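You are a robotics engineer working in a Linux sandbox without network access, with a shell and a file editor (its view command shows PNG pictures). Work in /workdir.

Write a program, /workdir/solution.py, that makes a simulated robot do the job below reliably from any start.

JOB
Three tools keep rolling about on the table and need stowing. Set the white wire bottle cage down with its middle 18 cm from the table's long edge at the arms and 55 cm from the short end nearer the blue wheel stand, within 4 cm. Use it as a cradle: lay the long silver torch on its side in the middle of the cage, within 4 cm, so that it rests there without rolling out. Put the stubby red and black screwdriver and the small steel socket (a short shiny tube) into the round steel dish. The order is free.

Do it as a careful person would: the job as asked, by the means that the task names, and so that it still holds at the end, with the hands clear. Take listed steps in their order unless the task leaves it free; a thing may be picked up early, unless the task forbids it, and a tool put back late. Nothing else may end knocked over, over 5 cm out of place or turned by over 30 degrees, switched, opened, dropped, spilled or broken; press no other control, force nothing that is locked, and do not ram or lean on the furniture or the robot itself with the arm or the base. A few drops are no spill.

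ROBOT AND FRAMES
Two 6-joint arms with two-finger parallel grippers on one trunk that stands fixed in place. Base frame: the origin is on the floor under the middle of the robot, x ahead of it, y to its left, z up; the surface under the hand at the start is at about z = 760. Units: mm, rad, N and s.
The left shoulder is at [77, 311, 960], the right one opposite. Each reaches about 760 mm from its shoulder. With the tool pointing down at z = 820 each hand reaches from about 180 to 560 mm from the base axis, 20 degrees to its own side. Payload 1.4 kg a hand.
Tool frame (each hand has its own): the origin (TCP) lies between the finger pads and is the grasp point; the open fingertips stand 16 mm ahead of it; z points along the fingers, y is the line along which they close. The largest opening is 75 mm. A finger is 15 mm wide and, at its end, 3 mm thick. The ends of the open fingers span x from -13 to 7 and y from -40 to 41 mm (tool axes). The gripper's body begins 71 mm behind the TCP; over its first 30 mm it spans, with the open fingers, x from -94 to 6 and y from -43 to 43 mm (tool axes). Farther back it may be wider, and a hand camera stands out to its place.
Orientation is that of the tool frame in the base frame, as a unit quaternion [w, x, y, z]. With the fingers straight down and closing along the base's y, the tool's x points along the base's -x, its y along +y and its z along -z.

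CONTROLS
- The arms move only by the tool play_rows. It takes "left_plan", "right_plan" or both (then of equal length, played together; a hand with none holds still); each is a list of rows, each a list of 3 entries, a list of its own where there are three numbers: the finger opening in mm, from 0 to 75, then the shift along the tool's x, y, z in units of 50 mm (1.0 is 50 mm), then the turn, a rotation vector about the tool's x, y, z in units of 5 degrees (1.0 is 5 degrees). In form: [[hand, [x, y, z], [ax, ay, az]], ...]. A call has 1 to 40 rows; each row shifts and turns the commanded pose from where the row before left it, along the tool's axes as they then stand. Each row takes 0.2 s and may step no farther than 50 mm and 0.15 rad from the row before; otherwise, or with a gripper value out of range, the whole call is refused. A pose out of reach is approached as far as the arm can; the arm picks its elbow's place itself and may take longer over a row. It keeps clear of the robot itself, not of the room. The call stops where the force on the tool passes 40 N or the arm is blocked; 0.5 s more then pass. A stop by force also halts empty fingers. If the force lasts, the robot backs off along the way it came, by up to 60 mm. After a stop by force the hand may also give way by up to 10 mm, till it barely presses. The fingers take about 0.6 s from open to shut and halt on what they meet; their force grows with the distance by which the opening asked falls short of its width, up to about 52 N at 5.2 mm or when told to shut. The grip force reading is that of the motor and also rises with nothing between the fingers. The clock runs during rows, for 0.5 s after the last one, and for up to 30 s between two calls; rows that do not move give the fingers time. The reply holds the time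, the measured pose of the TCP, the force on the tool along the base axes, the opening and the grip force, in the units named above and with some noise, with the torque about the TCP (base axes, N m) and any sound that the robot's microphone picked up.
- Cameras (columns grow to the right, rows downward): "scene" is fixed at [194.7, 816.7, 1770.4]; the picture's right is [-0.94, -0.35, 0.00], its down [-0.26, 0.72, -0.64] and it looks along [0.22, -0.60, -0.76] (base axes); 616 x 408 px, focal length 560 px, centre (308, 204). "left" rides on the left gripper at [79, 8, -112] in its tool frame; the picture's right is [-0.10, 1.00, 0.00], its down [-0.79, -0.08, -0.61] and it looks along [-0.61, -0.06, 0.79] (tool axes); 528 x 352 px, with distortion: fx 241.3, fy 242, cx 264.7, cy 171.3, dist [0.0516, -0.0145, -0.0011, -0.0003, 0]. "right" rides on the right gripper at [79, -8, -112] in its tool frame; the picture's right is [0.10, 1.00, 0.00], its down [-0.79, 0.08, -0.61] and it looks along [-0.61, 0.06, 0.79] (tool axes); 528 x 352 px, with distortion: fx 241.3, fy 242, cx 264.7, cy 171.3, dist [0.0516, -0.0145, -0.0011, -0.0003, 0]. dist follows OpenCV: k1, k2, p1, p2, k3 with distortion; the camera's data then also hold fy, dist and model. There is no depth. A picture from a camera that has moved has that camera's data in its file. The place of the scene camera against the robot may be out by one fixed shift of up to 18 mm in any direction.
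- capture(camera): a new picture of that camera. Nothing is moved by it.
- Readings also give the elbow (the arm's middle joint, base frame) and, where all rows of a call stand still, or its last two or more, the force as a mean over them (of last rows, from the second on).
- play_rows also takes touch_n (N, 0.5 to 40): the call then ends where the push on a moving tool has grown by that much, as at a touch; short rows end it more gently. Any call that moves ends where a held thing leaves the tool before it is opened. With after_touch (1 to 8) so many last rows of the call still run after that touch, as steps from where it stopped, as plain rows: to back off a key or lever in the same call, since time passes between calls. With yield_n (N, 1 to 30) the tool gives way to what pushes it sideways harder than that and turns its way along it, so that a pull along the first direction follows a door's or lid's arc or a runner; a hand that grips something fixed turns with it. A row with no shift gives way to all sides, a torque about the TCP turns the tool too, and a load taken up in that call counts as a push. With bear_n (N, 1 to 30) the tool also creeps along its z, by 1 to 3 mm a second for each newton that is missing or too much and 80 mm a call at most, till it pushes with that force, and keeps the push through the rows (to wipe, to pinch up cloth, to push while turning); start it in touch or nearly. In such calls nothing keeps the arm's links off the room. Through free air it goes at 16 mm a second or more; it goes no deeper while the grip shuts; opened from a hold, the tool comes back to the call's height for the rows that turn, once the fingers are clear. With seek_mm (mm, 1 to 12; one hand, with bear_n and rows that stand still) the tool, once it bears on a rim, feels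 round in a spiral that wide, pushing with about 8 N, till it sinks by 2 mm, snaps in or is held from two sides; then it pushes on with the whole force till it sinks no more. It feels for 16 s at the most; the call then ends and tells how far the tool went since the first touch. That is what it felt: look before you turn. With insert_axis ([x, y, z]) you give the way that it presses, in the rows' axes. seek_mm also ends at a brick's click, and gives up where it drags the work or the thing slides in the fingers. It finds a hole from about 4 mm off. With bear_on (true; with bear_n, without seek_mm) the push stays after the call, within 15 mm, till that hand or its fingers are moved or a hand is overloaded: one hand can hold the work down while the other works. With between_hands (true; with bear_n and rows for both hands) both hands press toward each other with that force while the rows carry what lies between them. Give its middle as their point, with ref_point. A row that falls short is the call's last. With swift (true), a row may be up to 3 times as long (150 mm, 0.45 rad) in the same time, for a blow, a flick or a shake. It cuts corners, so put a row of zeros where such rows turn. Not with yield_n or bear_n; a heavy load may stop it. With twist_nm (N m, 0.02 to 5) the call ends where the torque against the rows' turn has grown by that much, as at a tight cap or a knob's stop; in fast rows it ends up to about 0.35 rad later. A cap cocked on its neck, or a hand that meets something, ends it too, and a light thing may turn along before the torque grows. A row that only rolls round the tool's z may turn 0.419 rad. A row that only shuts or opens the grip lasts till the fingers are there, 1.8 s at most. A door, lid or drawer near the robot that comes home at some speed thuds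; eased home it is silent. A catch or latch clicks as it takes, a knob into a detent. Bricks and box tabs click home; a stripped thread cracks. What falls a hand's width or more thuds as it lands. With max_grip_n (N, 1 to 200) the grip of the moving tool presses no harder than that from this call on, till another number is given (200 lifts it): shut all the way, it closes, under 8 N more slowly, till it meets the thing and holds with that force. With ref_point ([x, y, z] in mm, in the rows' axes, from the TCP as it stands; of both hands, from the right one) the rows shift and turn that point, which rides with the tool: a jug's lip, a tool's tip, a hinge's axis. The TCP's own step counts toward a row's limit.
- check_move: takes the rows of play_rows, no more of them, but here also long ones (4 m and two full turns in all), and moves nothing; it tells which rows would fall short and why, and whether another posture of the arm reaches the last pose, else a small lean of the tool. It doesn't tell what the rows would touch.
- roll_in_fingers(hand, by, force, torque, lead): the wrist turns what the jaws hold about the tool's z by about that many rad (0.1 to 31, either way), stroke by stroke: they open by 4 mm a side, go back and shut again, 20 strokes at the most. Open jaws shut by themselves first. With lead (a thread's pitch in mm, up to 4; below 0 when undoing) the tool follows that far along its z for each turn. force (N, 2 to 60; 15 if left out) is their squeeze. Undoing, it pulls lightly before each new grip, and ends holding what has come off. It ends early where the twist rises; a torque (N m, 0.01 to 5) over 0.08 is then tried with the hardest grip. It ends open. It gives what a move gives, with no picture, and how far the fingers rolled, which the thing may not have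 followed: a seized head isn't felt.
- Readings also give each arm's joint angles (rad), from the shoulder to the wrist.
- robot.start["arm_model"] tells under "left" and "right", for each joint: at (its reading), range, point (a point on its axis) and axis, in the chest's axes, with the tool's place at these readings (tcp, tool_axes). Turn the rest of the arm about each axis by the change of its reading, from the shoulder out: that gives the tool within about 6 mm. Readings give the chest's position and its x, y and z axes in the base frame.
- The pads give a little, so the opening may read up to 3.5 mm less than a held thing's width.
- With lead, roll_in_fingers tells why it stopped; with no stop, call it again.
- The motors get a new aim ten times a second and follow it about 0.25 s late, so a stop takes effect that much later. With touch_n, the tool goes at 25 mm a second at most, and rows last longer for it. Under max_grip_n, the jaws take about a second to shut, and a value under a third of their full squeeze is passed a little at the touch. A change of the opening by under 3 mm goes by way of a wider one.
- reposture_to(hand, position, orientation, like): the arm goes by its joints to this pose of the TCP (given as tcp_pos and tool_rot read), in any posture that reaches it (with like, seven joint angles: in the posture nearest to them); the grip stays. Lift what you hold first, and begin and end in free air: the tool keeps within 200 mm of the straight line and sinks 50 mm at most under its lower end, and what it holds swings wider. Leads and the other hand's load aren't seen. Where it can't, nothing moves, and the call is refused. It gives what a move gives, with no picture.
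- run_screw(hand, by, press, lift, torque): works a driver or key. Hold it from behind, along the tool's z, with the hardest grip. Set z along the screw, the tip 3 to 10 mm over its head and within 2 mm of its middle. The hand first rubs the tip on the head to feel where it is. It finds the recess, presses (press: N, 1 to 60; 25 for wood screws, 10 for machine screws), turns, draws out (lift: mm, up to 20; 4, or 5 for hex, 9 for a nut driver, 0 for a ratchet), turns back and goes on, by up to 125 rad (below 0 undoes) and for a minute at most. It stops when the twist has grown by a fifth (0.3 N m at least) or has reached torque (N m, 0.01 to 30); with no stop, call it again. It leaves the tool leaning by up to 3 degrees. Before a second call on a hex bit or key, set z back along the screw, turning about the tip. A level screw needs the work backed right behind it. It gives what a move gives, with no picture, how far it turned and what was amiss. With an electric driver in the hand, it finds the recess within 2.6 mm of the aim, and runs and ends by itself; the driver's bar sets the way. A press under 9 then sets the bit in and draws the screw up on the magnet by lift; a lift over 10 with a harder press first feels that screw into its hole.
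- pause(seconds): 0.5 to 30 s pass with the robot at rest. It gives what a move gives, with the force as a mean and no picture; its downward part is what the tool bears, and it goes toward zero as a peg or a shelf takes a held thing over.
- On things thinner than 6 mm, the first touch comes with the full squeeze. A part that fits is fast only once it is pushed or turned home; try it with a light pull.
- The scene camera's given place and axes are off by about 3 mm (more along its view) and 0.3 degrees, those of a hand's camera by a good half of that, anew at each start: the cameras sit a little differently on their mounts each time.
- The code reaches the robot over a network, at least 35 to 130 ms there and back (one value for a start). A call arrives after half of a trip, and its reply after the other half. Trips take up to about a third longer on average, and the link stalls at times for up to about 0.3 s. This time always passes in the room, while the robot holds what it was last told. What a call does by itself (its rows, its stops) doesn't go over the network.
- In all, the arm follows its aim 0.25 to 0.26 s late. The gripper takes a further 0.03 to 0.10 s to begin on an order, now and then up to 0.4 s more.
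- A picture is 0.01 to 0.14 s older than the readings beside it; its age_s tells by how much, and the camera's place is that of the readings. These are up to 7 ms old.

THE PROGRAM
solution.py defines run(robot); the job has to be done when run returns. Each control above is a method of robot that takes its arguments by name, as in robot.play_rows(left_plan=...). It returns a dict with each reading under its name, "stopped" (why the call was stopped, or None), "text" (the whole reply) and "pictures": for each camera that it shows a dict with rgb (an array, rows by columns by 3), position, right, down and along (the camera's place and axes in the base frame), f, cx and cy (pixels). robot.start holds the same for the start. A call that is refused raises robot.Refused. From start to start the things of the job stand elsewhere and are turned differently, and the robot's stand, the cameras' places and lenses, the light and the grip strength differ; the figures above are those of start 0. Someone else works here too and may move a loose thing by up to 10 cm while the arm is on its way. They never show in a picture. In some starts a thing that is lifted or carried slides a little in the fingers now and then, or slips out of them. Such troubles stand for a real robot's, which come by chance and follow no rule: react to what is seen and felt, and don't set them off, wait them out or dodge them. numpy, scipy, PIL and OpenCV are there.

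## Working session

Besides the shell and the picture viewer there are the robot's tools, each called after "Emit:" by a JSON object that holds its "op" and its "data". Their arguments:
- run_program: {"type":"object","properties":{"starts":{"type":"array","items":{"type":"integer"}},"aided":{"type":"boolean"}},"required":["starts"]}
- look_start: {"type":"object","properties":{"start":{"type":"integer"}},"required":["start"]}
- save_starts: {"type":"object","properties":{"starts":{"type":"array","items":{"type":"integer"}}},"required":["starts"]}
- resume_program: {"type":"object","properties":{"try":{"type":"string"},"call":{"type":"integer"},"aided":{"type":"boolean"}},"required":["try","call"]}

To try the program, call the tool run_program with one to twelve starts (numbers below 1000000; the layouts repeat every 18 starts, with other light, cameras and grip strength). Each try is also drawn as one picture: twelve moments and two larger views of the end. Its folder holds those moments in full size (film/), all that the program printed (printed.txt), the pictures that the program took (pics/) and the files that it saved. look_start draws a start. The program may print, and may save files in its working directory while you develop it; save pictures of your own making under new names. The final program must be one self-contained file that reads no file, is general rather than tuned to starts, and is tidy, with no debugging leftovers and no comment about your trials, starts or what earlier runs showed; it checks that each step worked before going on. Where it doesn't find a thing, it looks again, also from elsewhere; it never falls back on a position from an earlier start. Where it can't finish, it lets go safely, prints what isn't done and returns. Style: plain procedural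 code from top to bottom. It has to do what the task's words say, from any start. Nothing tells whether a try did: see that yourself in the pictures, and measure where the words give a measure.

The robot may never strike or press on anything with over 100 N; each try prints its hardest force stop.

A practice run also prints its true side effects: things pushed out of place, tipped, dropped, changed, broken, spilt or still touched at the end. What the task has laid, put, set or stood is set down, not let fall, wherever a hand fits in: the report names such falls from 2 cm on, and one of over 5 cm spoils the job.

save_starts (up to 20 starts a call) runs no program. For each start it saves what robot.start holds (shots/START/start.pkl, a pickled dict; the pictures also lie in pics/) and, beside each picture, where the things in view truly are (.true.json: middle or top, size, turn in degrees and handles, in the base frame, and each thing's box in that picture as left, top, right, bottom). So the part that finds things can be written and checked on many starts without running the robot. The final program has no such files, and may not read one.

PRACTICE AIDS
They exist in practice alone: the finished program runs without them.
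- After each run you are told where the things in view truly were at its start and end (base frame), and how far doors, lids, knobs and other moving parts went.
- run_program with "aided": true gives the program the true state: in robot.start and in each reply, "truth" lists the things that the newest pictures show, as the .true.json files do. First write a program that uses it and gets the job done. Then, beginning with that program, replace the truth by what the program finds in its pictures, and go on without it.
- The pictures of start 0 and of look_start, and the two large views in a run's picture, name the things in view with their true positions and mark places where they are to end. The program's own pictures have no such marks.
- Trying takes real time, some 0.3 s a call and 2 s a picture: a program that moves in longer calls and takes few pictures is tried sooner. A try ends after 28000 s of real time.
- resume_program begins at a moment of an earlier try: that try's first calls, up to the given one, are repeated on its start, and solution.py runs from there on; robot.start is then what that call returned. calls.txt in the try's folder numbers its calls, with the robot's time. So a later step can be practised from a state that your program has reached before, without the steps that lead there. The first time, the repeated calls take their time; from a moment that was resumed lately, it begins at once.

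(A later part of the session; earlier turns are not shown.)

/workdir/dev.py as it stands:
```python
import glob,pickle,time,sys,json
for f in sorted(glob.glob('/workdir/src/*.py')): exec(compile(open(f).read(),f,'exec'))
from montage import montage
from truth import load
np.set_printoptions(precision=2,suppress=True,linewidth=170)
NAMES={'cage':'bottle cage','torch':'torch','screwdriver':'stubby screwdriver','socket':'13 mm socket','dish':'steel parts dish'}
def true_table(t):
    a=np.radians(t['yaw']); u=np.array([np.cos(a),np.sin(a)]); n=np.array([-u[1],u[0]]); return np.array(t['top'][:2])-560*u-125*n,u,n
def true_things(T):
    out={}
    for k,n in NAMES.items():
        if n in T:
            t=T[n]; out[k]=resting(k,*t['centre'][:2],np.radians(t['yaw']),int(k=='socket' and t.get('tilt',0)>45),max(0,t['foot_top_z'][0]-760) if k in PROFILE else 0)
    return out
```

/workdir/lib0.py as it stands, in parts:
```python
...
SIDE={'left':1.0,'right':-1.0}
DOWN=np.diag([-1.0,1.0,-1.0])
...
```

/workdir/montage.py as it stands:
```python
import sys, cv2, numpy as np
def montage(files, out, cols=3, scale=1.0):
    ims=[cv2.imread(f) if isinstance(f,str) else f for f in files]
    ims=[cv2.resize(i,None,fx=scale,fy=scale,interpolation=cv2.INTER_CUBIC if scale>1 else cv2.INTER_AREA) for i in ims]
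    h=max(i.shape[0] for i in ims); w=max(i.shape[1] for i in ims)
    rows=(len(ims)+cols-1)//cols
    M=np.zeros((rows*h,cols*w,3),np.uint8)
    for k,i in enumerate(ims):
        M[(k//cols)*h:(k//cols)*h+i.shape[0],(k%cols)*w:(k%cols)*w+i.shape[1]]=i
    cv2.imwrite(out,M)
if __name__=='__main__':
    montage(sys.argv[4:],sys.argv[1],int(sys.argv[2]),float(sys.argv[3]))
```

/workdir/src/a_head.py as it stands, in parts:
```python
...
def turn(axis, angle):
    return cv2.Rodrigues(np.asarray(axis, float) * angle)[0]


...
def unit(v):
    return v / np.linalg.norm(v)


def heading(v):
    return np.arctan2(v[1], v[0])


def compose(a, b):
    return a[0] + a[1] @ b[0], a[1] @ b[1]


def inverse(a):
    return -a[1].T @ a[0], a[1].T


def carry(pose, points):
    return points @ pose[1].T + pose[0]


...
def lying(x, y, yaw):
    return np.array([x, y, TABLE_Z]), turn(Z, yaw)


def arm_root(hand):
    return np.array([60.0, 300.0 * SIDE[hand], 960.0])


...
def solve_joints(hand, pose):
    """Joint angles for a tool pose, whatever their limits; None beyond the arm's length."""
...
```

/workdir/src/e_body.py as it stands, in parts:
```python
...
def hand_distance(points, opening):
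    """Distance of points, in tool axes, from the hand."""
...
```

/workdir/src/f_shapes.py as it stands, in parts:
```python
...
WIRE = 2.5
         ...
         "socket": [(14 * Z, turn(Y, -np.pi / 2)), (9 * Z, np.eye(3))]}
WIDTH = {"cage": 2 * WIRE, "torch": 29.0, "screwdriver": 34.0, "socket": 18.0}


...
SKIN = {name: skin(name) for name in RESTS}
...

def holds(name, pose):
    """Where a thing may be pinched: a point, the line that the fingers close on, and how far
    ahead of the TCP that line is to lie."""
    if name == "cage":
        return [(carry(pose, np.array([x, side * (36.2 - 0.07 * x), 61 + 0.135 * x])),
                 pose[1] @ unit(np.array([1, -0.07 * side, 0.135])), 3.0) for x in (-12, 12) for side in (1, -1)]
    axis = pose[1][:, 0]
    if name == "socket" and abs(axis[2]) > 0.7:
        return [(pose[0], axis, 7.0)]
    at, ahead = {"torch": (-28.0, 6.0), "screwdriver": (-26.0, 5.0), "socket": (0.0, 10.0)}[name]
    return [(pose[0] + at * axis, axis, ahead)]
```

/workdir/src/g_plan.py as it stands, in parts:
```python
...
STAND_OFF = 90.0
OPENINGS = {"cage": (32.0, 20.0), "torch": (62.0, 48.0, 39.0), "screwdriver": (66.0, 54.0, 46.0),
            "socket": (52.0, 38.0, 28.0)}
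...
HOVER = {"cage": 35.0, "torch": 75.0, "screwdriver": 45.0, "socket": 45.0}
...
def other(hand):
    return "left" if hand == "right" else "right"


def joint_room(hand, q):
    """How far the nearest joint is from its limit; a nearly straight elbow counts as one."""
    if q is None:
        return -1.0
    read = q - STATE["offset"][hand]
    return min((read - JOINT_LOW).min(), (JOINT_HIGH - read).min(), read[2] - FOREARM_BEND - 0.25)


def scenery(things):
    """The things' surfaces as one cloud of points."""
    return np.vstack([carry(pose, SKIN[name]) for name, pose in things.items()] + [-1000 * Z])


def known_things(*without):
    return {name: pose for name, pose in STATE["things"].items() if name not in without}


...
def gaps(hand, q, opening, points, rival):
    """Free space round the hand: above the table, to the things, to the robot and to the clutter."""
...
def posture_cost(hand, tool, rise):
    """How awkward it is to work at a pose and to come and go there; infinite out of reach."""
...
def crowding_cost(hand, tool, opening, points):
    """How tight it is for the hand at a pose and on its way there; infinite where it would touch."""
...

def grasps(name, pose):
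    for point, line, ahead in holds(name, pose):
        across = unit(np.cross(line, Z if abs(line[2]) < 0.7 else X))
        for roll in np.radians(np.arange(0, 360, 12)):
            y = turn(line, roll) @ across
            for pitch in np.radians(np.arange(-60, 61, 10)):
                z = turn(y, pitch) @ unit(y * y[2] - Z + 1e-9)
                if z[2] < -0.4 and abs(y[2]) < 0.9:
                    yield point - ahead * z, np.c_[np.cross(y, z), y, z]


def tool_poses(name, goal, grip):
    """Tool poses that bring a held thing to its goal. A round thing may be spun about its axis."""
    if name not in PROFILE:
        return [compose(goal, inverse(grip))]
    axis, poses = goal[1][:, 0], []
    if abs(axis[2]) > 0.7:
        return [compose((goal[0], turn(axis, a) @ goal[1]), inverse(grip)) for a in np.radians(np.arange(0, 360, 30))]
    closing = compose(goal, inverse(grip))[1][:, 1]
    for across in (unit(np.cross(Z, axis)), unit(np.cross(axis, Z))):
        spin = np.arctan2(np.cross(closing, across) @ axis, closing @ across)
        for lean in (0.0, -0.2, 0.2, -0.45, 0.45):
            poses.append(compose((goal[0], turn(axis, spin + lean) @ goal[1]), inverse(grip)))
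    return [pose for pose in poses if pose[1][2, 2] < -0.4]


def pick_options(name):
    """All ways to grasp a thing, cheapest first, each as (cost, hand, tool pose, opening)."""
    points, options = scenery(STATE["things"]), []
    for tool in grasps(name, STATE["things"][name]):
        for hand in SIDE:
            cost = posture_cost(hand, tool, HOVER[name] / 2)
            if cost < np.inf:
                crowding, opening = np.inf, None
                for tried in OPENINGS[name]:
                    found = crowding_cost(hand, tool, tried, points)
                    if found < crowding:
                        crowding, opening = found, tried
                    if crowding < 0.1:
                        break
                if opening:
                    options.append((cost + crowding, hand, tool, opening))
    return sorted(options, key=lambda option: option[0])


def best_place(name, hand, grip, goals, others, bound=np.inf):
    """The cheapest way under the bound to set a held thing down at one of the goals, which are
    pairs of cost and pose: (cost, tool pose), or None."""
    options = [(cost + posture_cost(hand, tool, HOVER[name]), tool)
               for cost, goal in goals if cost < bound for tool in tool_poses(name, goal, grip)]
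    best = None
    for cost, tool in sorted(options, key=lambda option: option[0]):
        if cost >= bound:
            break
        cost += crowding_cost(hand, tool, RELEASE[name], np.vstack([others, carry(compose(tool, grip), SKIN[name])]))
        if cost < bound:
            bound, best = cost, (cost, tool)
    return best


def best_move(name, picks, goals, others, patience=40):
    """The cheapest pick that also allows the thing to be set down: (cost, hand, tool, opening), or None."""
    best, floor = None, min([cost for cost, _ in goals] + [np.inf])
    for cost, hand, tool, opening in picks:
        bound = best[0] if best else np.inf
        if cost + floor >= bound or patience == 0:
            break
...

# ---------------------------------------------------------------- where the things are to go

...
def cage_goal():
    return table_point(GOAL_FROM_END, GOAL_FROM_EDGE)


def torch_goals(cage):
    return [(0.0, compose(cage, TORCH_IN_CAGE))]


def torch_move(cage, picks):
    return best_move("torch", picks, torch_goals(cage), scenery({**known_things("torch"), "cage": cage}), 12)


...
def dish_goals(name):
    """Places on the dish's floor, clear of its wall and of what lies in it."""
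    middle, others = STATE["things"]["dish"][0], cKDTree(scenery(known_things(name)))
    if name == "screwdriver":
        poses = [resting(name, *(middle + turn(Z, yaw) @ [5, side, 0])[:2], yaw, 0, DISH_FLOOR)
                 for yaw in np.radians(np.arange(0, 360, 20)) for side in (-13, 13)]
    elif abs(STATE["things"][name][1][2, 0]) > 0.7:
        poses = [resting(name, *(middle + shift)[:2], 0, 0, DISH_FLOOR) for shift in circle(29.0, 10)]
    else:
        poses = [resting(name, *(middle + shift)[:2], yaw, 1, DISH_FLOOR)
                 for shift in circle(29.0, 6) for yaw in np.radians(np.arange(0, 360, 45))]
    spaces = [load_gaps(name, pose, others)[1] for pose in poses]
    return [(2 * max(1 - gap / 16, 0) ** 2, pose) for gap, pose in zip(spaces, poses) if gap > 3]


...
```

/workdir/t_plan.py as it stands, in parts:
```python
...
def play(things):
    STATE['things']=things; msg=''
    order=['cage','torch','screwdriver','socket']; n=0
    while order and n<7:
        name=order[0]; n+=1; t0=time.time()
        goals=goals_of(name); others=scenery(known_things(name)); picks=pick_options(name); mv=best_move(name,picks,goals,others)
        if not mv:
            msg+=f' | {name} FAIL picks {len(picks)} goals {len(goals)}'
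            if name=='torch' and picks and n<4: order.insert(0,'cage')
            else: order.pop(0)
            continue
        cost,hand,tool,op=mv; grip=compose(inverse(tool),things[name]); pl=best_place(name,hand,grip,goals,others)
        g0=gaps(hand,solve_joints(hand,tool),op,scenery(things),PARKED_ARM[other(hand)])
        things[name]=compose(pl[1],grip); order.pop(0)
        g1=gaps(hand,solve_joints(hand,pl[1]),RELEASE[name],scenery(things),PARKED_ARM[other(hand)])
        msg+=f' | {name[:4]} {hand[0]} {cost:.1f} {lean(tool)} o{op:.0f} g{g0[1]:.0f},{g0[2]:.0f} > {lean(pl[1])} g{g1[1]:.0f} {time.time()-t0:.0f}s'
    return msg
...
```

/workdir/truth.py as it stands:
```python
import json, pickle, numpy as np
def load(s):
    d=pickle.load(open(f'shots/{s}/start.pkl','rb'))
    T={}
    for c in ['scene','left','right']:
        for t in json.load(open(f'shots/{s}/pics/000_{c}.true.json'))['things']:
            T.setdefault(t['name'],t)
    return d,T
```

```bash
cd /workdir && cat > t.py <<'E'
from dev import *
def lean(t): return round(np.degrees(np.arccos(-t[1][2,2]))),round(np.degrees(np.arcsin(t[1][2,1])))
for s in (0,1,10):
    T={}
    for k in range(s,78,18): T={**load(k)[1],**T}
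    STATE.update(offset={h:np.zeros(6) for h in SIDE},table=true_table(T['table front strip']),things=true_things(T))
    picks=pick_options('torch'); print(s,cage_goal(),[(round(p[0],1),p[1][0],lean(p[2]),int(np.sign(p[2][1][2,0]))) for p in picks])
    for yaw in np.radians(np.arange(0,360,24)):
        cage=lying(*cage_goal(),yaw); out=[]
        for c,h,tool,op in picks:
            grip=compose(inverse(tool),STATE['things']['torch'])
            for t in tool_poses('torch',compose(cage,TORCH_IN_CAGE),grip):
                pc=posture_cost(h,t,75)
                if pc<np.inf:
                    g=gaps(h,solve_joints(h,t),37,carry(cage,SKIN['cage']),PARKED_ARM[other(h)]); out.append((h[0],lean(t),round(g[0]),round(g[1],1)))
        if out: print('  ',round(np.degrees(yaw)),sorted(set(out),key=lambda o:-o[3])[:5])
    # reach of a leaned hand
    for h in SIDE:
        az=heading(cage_goal()-arm_root(h)[:2])
        print(h,round(np.linalg.norm(cage_goal()-arm_root(h)[:2])),[(l,round(joint_room(h,solve_joints(h,(np.r_[cage_goal(),790],turn(Z,az)@turn(Y,-np.radians(l))@DOWN))),2),round(joint_room(h,solve_joints(h,(np.r_[cage_goal(),865],turn(Z,az)@turn(Y,-np.radians(l))@DOWN))),2)) for l in (0,10,20,30,40)])
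E
python t.py
```

```text
0 [579.96 -13.82] [(np.float64(0.0), 'l', (0, 0), -1), (np.float64(0.0), 'l', (10, 0), -1), (np.float64(0.0), 'r', (10, 0), -1), (np.float64(0.0), 'l', (10, 0), 1), (np.float64(0.1), 'l', (0, 0), 1), (np.float64(0.1), 'l', (20, 0), -1), (np.float64(0.1), 'r', (20, 0), -1), (np.float64(0.3), 'l', (10, 0), -1), (np.float64(0.3), 'l', (30, 0), -1), (np.float64(0.3), 'r', (30, 0), -1), (np.float64(0.3), 'l', (10, 0), 1), (np.float64(0.4), 'l', (12, -12), -1), (np.float64(0.5), 'l', (12, 12), 1), (np.float64(0.5), 'l', (40, 0), -1), (np.float64(0.5), 'r', (40, 0), -1), (np.float64(0.8), 'l', (20, 0), -1), (np.float64(0.9), 'l', (16, -12), 1), (np.float64(0.9), 'l', (16, -12), -1), (np.float64(0.9), 'r', (16, 12), -1), (np.float64(0.9), 'r', (16, -12), -1), (np.float64(0.9), 'l', (16, 12), 1), (np.float64(1.2), 'l', (16, 12), -1), (np.float64(1.5), 'l', (16, -12), 1), (np.float64(2.3), 'l', (23, -12), 1), (np.float64(2.3), 'r', (23, -12), -1), (np.float64(2.3), 'l', (23, -12), -1), (np.float64(2.3), 'r', (23, 12), -1), (np.float64(2.5), 'r', (32, -12), -1), (np.float64(2.5), 'l', (32, -12), -1), (np.float64(2.5), 'r', (32, 12), -1), (np.float64(2.7), 'r', (41, -12), -1), (np.float64(2.7), 'l', (41, -12), -1), (np.float64(2.7), 'r', (41, 12), -1), (np.float64(2.8), 'l', (32, 12), -1), (np.float64(2.8), 'l', (32, -12), 1), (np.float64(2.8), 'l', (41, 12), -1)]
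   24 [('l', (32, -26), 4, np.float64(-3.6))]
   48 [('l', (27, -26), 5, np.float64(-2.6)), ('l', (32, -26), 4, np.float64(-3.6)), ('l', (33, 26), 4, np.float64(-4.8)), ('l', (26, -26), 5, np.float64(-5.1)), ('l', (28, 26), 4, np.float64(-6.3))]
   72 [('l', (27, -26), 5, np.float64(-2.6)), ('l', (32, -26), 4, np.float64(-3.6)), ('l', (39, 26), 4, np.float64(-3.6)), ('l', (33, 26), 4, np.float64(-4.8)), ('l', (26, -26), 5, np.float64(-5.1))]
   96 [('l', (39, 26), 4, np.float64(-3.6)), ('l', (33, 26), 4, np.float64(-4.8)), ('l', (47, 26), 4, np.float64(-7.7)), ('l', (43, 11), 8, np.float64(-11.0)), ('l', (42, 11), 8, np.float64(-11.0))]
   120 [('r', (39, 26), 4, np.float64(-3.6)), ('l', (39, 26), 4, np.float64(-3.6)), ('r', (33, 26), 4, np.float64(-4.8)), ('r', (28, 26), 4, np.float64(-6.3)), ('l', (47, 26), 4, np.float64(-7.7))]
   144 [('r', (39, 26), 4, np.float64(-3.6)), ('r', (33, 26), 4, np.float64(-4.8)), ('r', (28, 26), 4, np.float64(-6.3)), ('l', (47, 26), 4, np.float64(-7.7)), ('r', (47, 26), 4, np.float64(-7.7))]
   168 [('r', (39, 26), 4, np.float64(-3.6)), ('l', (39, -26), 4, np.float64(-3.6)), ('r', (33, 26), 4, np.float64(-4.8)), ('r', (47, 26), 4, np.float64(-7.7)), ('l', (47, -26), 4, np.float64(-7.7))]
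   192 [('r', (39, 26), 4, np.float64(-3.6)), ('l', (39, -26), 4, np.float64(-3.6)), ('l', (33, -26), 4, np.float64(-4.8)), ('r', (47, 26), 4, np.float64(-7.7)), ('l', (47, -26), 4, np.float64(-7.7))]
   216 [('l', (27, 26), 5, np.float64(-2.6)), ('l', (39, -26), 4, np.float64(-3.6)), ('r', (39, -26), 4, np.float64(-3.6)), ('l', (33, -26), 4, np.float64(-4.8)), ('r', (31, 0), 12, np.float64(-5.1))]
   240 [('l', (27, 26), 5, np.float64(-2.6)), ('l', (32, 26), 4, np.float64(-3.6)), ('l', (39, -26), 4, np.float64(-3.6)), ('r', (39, -26), 4, np.float64(-3.6)), ('r', (33, -26), 4, np.float64(-4.8))]
   264 [('l', (27, 26), 5, np.float64(-2.6)), ('l', (32, 26), 4, np.float64(-3.6)), ('r', (39, -26), 4, np.float64(-3.6)), ('r', (33, -26), 4, np.float64(-4.8)), ('r', (28, -26), 4, np.float64(-6.3))]
   288 [('l', (32, 26), 4, np.float64(-3.6)), ('r', (39, -26), 4, np.float64(-3.6)), ('r', (33, -26), 4, np.float64(-4.8)), ('r', (28, -26), 4, np.float64(-6.3)), ('r', (47, -26), 4, np.float64(-7.7))]
   312 [('r', (33, -26), 4, np.float64(-4.8)), ('r', (28, -26), 4, np.float64(-6.3))]
left 607 [(0, -1.0, -1.0), (10, -1.0, -1.0), (20, -1.0, -1.0), (30, np.float64(0.09), -1.0), (40, np.float64(0.62), np.float64(0.49))]
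right 594 [(0, -1.0, -1.0), (10, -1.0, -1.0), (20, -1.0, -1.0), (30, np.float64(0.32), np.float64(0.07)), (40, np.float64(0.74), np.float64(0.62))]
1 [614.96  21.18] [(np.float64(0.1), 'l', (10, 0), 1), (np.float64(0.1), 'l', (20, 0), -1), (np.float64(0.1), 'l', (0, 0), 1), (np.float64(0.2), 'l', (10, 0), -1), (np.float64(0.3), 'l', (30, 0), -1), (np.float64(0.4), 'l', (12, -12), -1), (np.float64(0.4), 'r', (30, 0), -1), (np.float64(0.5), 'l', (40, 0), -1), (np.float64(0.5), 'r', (40, 0), -1), (np.float64(0.5), 'l', (12, 12), 1), (np.float64(0.9), 'l', (16, -12), 1), (np.float64(0.9), 'l', (16, -12), -1), (np.float64(1.0), 'l', (16, 12), 1), (np.float64(1.3), 'l', (16, 12), -1), (np.float64(2.3), 'l', (23, -12), -1), (np.float64(2.5), 'l', (32, -12), -1), (np.float64(2.5), 'r', (32, -12), -1), (np.float64(2.7), 'r', (41, 12), -1), (np.float64(2.7), 'r', (41, -12), -1), (np.float64(2.7), 'l', (41, -12), -1), (np.float64(2.7), 'r', (32, 12), -1)]
   48 [('l', (28, 26), 4, np.float64(-6.3)), ('l', (26, 26), 5, np.float64(-8.8)), ('l', (27, 26), 5, np.float64(-10.2))]
   72 [('l', (27, -26), 5, np.float64(-2.6)), ('l', (39, 26), 4, np.float64(-3.6)), ('l', (33, 26), 4, np.float64(-4.8)), ('l', (26, -26), 5, np.float64(-5.1)), ('l', (28, 26), 4, np.float64(-6.3))]
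   96 [('l', (39, 26), 4, np.float64(-3.6)), ('l', (33, 26), 4, np.float64(-4.8)), ('l', (47, 26), 4, np.float64(-7.7))]
   120 [('l', (39, 26), 4, np.float64(-3.6)), ('l', (47, 26), 4, np.float64(-7.7)), ('l', (42, 11), 8, np.float64(-11.0)), ('l', (43, 11), 8, np.float64(-11.0))]
   144 [('r', (39, 26), 4, np.float64(-3.6)), ('l', (47, 26), 4, np.float64(-7.7)), ('r', (47, 26), 4, np.float64(-7.7)), ('l', (47, -26), 4, np.float64(-7.7)), ('l', (41, 0), 12, np.float64(-8.3))]
   168 [('r', (39, 26), 4, np.float64(-3.6)), ('l', (39, -26), 4, np.float64(-3.6)), ('r', (47, 26), 4, np.float64(-7.7)), ('l', (47, -26), 4, np.float64(-7.7)), ('l', (41, 0), 12, np.float64(-8.3))]
   192 [('l', (39, -26), 4, np.float64(-3.6)), ('r', (47, 26), 4, np.float64(-7.7)), ('l', (47, -26), 4, np.float64(-7.7)), ('l', (42, -11), 8, np.float64(-11.0)), ('r', (42, 11), 8, np.float64(-11.0))]
   216 [('l', (39, -26), 4, np.float64(-3.6)), ('l', (33, -26), 4, np.float64(-4.8)), ('l', (26, 26), 5, np.float64(-5.1)), ('l', (47, -26), 4, np.float64(-7.7)), ('r', (47, -26), 4, np.float64(-7.7))]
   240 [('l', (27, 26), 5, np.float64(-2.6)), ('l', (39, -26), 4, np.float64(-3.6)), ('l', (33, -26), 4, np.float64(-4.8)), ('l', (26, 26), 5, np.float64(-5.1)), ('l', (28, -26), 4, np.float64(-6.3))]
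   264 [('r', (39, -26), 4, np.float64(-3.6)), ('r', (47, -26), 4, np.float64(-7.7)), ('l', (26, -26), 5, np.float64(-8.8)), ('l', (27, -26), 5, np.float64(-10.2))]
left 621 [(0, -1.0, -1.0), (10, -1.0, -1.0), (20, -1.0, -1.0), (30, -1.0, -1.0), (40, np.float64(0.48), np.float64(0.33))]
right 641 [(0, -1.0, -1.0), (10, -1.0, -1.0), (20, -1.0, -1.0), (30, -1.0, -1.0), (40, np.float64(0.22), np.float64(-0.06))]
10 [614.96 -49.82] [(np.float64(0.1), 'r', (20, 0), -1), (np.float64(0.1), 'l', (10, 0), 1), (np.float64(0.2), 'l', (0, 0), 1), (np.float64(0.2), 'l', (20, 0), -1), (np.float64(0.3), 'l', (10, 0), -1), (np.float64(0.3), 'r', (30, 0), -1), (np.float64(0.4), 'l', (12, 12), 1), (np.float64(0.4), 'l', (12, -12), -1), (np.float64(0.4), 'l', (30, 0), -1), (np.float64(0.6), 'l', (10, 0), -1), (np.float64(0.6), 'l', (0, 0), -1), (np.float64(0.9), 'l', (16, 12), -1), (np.float64(0.9), 'l', (16, -12), 1), (np.float64(0.9), 'l', (16, -12), -1), (np.float64(0.9), 'l', (16, 12), 1), (np.float64(1.1), 'r', (16, -12), -1), (np.float64(2.3), 'l', (23, -12), 1), (np.float64(2.3), 'r', (23, 12), -1), (np.float64(2.3), 'r', (23, -12), -1), (np.float64(2.3), 'l', (23, -12), -1), (np.float64(2.4), 'l', (23, 12), -1), (np.float64(2.5), 'r', (32, 12), -1), (np.float64(2.5), 'r', (32, -12), -1), (np.float64(2.5), 'l', (32, -12), -1), (np.float64(2.7), 'r', (41, 12), -1), (np.float64(2.7), 'l', (32, -12), 1), (np.float64(2.9), 'l', (32, 12), -1)]
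   96 [('r', (28, 26), 4, np.float64(-6.3))]
   120 [('r', (39, 26), 4, np.float64(-3.6)), ('r', (33, 26), 4, np.float64(-4.8)), ('r', (28, 26), 4, np.float64(-6.3)), ('r', (47, 26), 4, np.float64(-7.7))]
   144 [('r', (39, 26), 4, np.float64(-3.6)), ('r', (33, 26), 4, np.float64(-4.8)), ('r', (47, 26), 4, np.float64(-7.7)), ('r', (43, 11), 8, np.float64(-11.0))]
   168 [('r', (39, 26), 4, np.float64(-3.6)), ('r', (33, 26), 4, np.float64(-4.8)), ('r', (47, 26), 4, np.float64(-7.7)), ('r', (41, 0), 12, np.float64(-8.4)), ('r', (43, 11), 8, np.float64(-11.0))]
   192 [('r', (39, 26), 4, np.float64(-3.6)), ('r', (47, 26), 4, np.float64(-7.7)), ('r', (47, -26), 4, np.float64(-7.7)), ('r', (41, 0), 12, np.float64(-8.4)), ('r', (43, 11), 8, np.float64(-11.0))]
   216 [('r', (39, -26), 4, np.float64(-3.6)), ('r', (47, 26), 4, np.float64(-7.7)), ('r', (47, -26), 4, np.float64(-7.7)), ('r', (41, 0), 12, np.float64(-8.4)), ('r', (43, 11), 8, np.float64(-11.0))]
   240 [('r', (39, -26), 4, np.float64(-3.6)), ('r', (33, -26), 4, np.float64(-4.8)), ('r', (47, -26), 4, np.float64(-7.7)), ('r', (41, 0), 12, np.float64(-8.4)), ('r', (33, -11), 8, np.float64(-11.0))]
   264 [('r', (39, -26), 4, np.float64(-3.6)), ('r', (33, -26), 4, np.float64(-4.8)), ('r', (47, -26), 4, np.float64(-7.7)), ('l', (32, -26), 4, np.float64(-10.7)), ('r', (43, -11), 8, np.float64(-11.0))]
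   288 [('r', (39, -26), 4, np.float64(-3.6)), ('r', (33, -26), 4, np.float64(-4.8)), ('r', (28, -26), 4, np.float64(-6.3)), ('r', (47, -26), 4, np.float64(-7.7))]
   312 [('r', (28, -26), 4, np.float64(-6.3))]
left 656 [(0, -1.0, -1.0), (10, -1.0, -1.0), (20, -1.0, -1.0), (30, -1.0, -1.0), (40, -1.0, -1.0)]
right 609 [(0, -1.0, -1.0), (10, -1.0, -1.0), (20, -1.0, -1.0), (30, np.float64(0.05), -1.0), (40, np.float64(0.6), np.float64(0.48))]
```

```bash
cd /workdir && python - <<'E'
s=open('src/f_shapes.py').read()
s=s.replace('''WIDTH = {"cage": 2 * WIRE, "torch": 29.0, "screwdriver": 34.0, "socket": 18.0}
''','')
s=s[:s.index('def holds')]+'''def stands_upright(pose):
    return abs(pose[1][2, 0]) > 0.7


def holds(name, pose):
    """Where a thing may be pinched: a point, the line through it that the fingers close on, how far
    ahead of the TCP that line is to lie, the width there, and a cost for a long lever."""
    if name == "cage":
        return [(carry(pose, np.array([x, side * (36.2 - 0.07 * x), 61 + 0.135 * x])),
                 pose[1] @ unit(np.array([1, -0.07 * side, 0.135])), 3.0, 2 * WIRE, 0.0)
                for x in (-12, 12) for side in (1, -1)]
    places = {"torch": [(-28.0, 6.0, 29.0, 0.0), (62.0, 2.0, 44.0, 0.1), (70.0, 2.0, 44.0, 0.3)],
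              "screwdriver": [(-26.0, 5.0, 34.0, 0.0)],
              "socket": [(0.0, 7.0 if stands_upright(pose) else 10.0, 18.0, 0.0)]}[name]
    return [(pose[0] + at * pose[1][:, 0], pose[1][:, 0], *rest) for at, *rest in places]
'''
open('src/f_shapes.py','w').write(s)
s=open('src/g_plan.py').read()
a=s.index('OPENINGS = '); b=s.index('HOVER = ')
s=s[:a]+'''APPROACH_PLAY, RELEASE_PLAY = (30.0, 20.0, 11.0), 10.0
'''+s[b:]
a=s.index('def grasps'); b=s.index('def tool_poses')
s=s[:a]+'''def grasps(name, pose):
    """Tool poses that pinch a thing, each with the width held and the cost of that hold."""
    for point, line, ahead, width, cost in holds(name, pose):
        across = unit(np.cross(line, Z if abs(line[2]) < 0.7 else X))
        for roll in np.radians(np.arange(0, 360, 12)):
            y = turn(line, roll) @ across
            for pitch in np.radians(np.arange(-60, 61, 10)):
                z = turn(y, pitch) @ unit(y * y[2] - Z + 1e-9)
                if z[2] < -0.4 and abs(y[2]) < 0.9:
                    yield (point - ahead * z, np.c_[np.cross(y, z), y, z]), width, cost


'''+s[b:]
s=s.replace('''    if abs(axis[2]) > 0.7:
        return [compose((goal''','''    if stands_upright(goal):
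        return [compose((goal''')
s=s.replace('''    elif abs(STATE["things"][name][1][2, 0]) > 0.7:''','''    elif stands_upright(STATE["things"][name]):''')
a=s.index('def pick_options'); b=s.index('# ---------------------------------------------------------------- where the things')
s=s[:a]+'''def pick_options(name):
    """All ways to grasp a thing, the cheapest first."""
    pose, points, options = STATE["things"][name], scenery(STATE["things"]), []
    for tool, width, lever in grasps(name, pose):
        grip = compose(inverse(tool), pose)
        for hand in SIDE:
            cost = lever + posture_cost(hand, tool, HOVER[name] / 2)
            if cost == np.inf or any(hand_distance(carry(grip, SKIN[name]) + back * Z, width + RELEASE_PLAY).min() < 2
                                     for back in (0, 15, 30, 50)):
                continue
            crowding, opening = np.inf, None
            for play in APPROACH_PLAY:
                found = crowding_cost(hand, tool, width + play, points) if crowding > 0.1 else np.inf
                if found < crowding:
                    crowding, opening = found, width + play
            if opening:
                options.append({"name": name, "hand": hand, "tool": tool, "grip": grip, "width": width,
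                                "opening": opening, "cost": cost + crowding})
    return sorted(options, key=lambda option: option["cost"])


def best_place(pick, goals, others, bound=np.inf):
    """The cheapest way under the bound to set a grasped thing down at one of the goals, which are
    pairs of cost and pose: (cost, tool pose), or None."""
    name, hand = pick["name"], pick["hand"]
    options = [(cost + posture_cost(hand, tool, HOVER[name]), tool)
               for cost, goal in goals if cost < bound for tool in tool_poses(name, goal, pick["grip"])]
    best = None
    for cost, tool in sorted(options, key=lambda option: option[0]):
        if cost >= bound:
            break
        cost += crowding_cost(hand, tool, pick["width"] + RELEASE_PLAY, others)
        if cost < bound:
            bound, best = cost, (cost, tool)
    return best


def best_move(picks, goals, others, patience=40):
    """The cheapest pick that also lets the thing be set down: (whole cost, pick), or None."""
    best, floor = None, min([cost for cost, _ in goals] + [np.inf])
    for pick in picks:
        bound = best[0] if best else np.inf
        if pick["cost"] + floor >= bound or patience == 0:
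            break
        place = best_place(pick, goals, others, bound - pick["cost"])
        if place:
            best = pick["cost"] + place[0], pick
        patience -= best is not None
    return best


'''+s[b:]
s=s.replace('best_move("torch", picks, torch_goals(cage), scenery({**known_things("torch"), "cage": cage}), 12)','best_move(picks, torch_goals(cage), scenery({**known_things("torch"), "cage": cage}), 25)')
open('src/g_plan.py','w').write(s)
s=open('t_plan.py').read()
s=s.replace('mv=best_move(name,picks,goals,others)','mv=best_move(picks,goals,others)')
s=s.replace("cost,hand,tool,op=mv; grip=compose(inverse(tool),things[name]); pl=best_place(name,hand,grip,goals,others)","cost,pk=mv; hand,tool,op,grip=pk['hand'],pk['tool'],pk['opening'],pk['grip']; pl=best_place(pk,goals,others)")
s=s.replace("RELEASE[name],scenery(things)","pk['width']+10,others").replace("{cost:.1f} {lean(tool)}","{cost:.1f} {lean(tool)}{' x%d'%inverse(grip)[0][0] if name=='torch' else ''}")
open('t_plan.py','w').write(s)
E
export OMP_NUM_THREADS=1; (python t_plan.py 0 9 > v/p1.txt 2>&1 & python t_plan.py 9 18 > v/p2.txt 2>&1; wait); cat v/p1.txt v/p2.txt
```

```text
0  | cage l 3.2 (38, 24) o35 g14,180 > (38, 24) g70 4s | torc l 1.3 (0, 0) x70 o74 g12,58 > (26, -26) g9 2s | scre r 0.1 (10, 0) o64 g13,46 > (10, 0) g12 1s | sock r 0.5 (10, 0) o48 g13,55 > (10, 0) g8 3s
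1  | cage l 3.7 (37, 36) o35 g13,176 > (37, 36) g28 3s | torc l 1.4 (0, 0) x70 o74 g12,163 > (26, 26) g9 2s | scre r 0.0 (0, 0) o64 g13,39 > (0, 0) g13 1s | sock r 0.1 (10, 0) o48 g13,33 > (10, 0) g13 1s
2  | cage l 0.6 (10, 0) o35 g14,190 > (10, 0) g105 4s | torc l 1.1 (12, -12) x70 o64 g8,56 > (1, 0) g10 1s | scre l 0.1 (0, 0) o64 g13,20 > (0, 0) g13 1s | sock l 0.1 (10, 0) o48 g13,37 > (10, 0) g14 1s
3  | cage l 3.2 (38, -24) o35 g15,187 > (38, -24) g57 3s | torc l 1.3 (0, 0) x70 o74 g12,214 > (26, -26) g9 1s | scre r 0.0 (0, 0) o64 g13,31 > (0, 0) g13 0s | sock r 0.5 (10, 0) o48 g13,48 > (10, 0) g9 2s
4  | cage l 4.1 (26, 24) o35 g14,185 > (26, 24) g57 3s | torc l 2.6 (10, 0) x69 o74 g12,184 > (27, 26) g4 1s | scre r 0.0 (0, 0) o64 g13,31 > (0, 0) g13 1s | sock r 0.1 (10, 0) o48 g13,160 > (10, 0) g13 2s
5  | cage l 1.1 (15, -12) o35 g15,203 > (15, -12) g71 4s | torc l 0.8 (0, 0) x70 o74 g12,209 > (12, 11) g8 1s | scre r 0.1 (0, 0) o64 g13,23 > (0, 0) g13 1s | sock r 1.5 (10, 0) o48 g13,10 > (10, 0) g5 1s
6  | cage l 4.0 (0, 0) o35 g15,158 > (0, 0) g91 3s | torc l 4.0 (16, -12) x-28 o49 g8,9 > (9, 0) g1 1s | scre l 3.3 (0, 0) o45 g3,9 > (0, 0) g6 1s | sock l 0.1 (10, 0) o48 g13,70 > (10, 0) g13 2s
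7  | cage l 1.7 (24, -24) o35 g14,195 > (24, -24) g57 3s | torc l 0.7 (0, 0) x70 o74 g12,222 > (12, -11) g9 1s | scre l 0.9 (30, 0) o64 g13,13 > (30, 0) g12 1s | sock r 0.4 (10, 0) o48 g13,11 > (10, 0) g13 2s
8  | cage l 2.2 (31, -24) o35 g15,190 > (31, -24) g70 2s | torc l 0.9 (10, 0) x69 o74 g12,202 > (14, -11) g8 1s | scre r 0.6 (10, 0) o64 g13,8 > (10, 0) g12 1s | sock r 1.3 (10, 0) o48 g13,14 > (10, 0) g6 1s
9  | cage l 2.3 (32, -12) o35 g14,196 > (32, -12) g63 3s | torc l 1.5 (0, 0) x70 o74 g12,213 > (26, 26) g9 1s | scre r 0.2 (10, 0) o64 g11,21 > (10, 0) g12 1s | sock r 0.5 (20, 0) o48 g11,19 > (20, 0) g15 1s
10  | cage l 2.8 (26, -24) o35 g14,202 > (26, -24) g63 4s | torc l 1.7 (12, 12) x70 o74 g13,114 > (26, -26) g9 2s | scre r 0.2 (10, 0) o64 g13,111 > (10, 0) g11 1s | sock r 0.6 (20, 0) o48 g13,53 > (20, 0) g9 3s
11  | cage l 1.8 (12, 12) o35 g15,199 > (12, 12) g62 5s | torc l 1.3 (10, 0) x69 o74 g12,101 > (14, 11) g6 2s | scre r 0.6 (10, 0) o54 g8,22 > (10, 0) g12 1s | sock r 0.1 (10, 0) o48 g13,57 > (10, 0) g13 2s
12  | cage l 0.6 (0, 0) o35 g14,202 > (0, 0) g65 4s | torc l 0.5 (0, 0) x70 o74 g12,19 > (1, 0) g10 1s | scre l 0.2 (10, 0) o64 g13,58 > (10, 0) g11 1s | sock l 0.4 (20, 0) o48 g13,155 > (20, 0) g11 1s
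13  | cage l 1.6 (15, 12) o35 g14,178 > (15, 12) g57 4s | torc l 1.3 (0, 0) x70 o74 g12,132 > (26, 26) g9 2s | scre r 0.7 (10, 0) o54 g7,82 > (10, 0) g11 1s | sock r 0.2 (10, 0) o48 g13,20 > (10, 0) g12 2s
14  | cage l 2.6 (41, 12) o35 g14,196 > (41, 12) g61 4s | torc l 1.4 (0, 0) x70 o74 g12,128 > (26, -26) g9 2s | scre r 0.2 (10, 0) o64 g13,20 > (10, 0) g12 0s | sock r 0.1 (10, 0) o48 g13,20 > (10, 0) g13 1s
15  | cage l 0.5 (0, 0) o35 g15,198 > (0, 0) g80 5s | torc l 0.5 (0, 0) x70 o74 g12,55 > (1, 0) g10 1s | scre l 0.2 (10, 0) o64 g13,60 > (10, 0) g11 1s | sock l 0.1 (10, 0) o48 g13,167 > (10, 0) g14 1s
16  | cage l 5.5 (54, 24) o35 g15,165 > (54, 24) g11 3s | torc r 2.9 (30, 0) x71 o74 g12,115 > (31, 0) g2 1s | scre r 0.1 (10, 0) o64 g13,30 > (10, 0) g12 1s | sock r 0.1 (10, 0) o48 g13,62 > (10, 0) g13 3s
17  | cage l 0.6 (0, 0) o35 g15,161 > (0, 0) g72 5s | torc l 0.6 (0, 0) x70 o74 g12,16 > (1, 0) g10 1s | scre l 0.8 (30, 0) o64 g13,15 > (30, 0) g12 1s | sock l 0.1 (10, 0) o48 g13,58 > (10, 0) g14 2s
```

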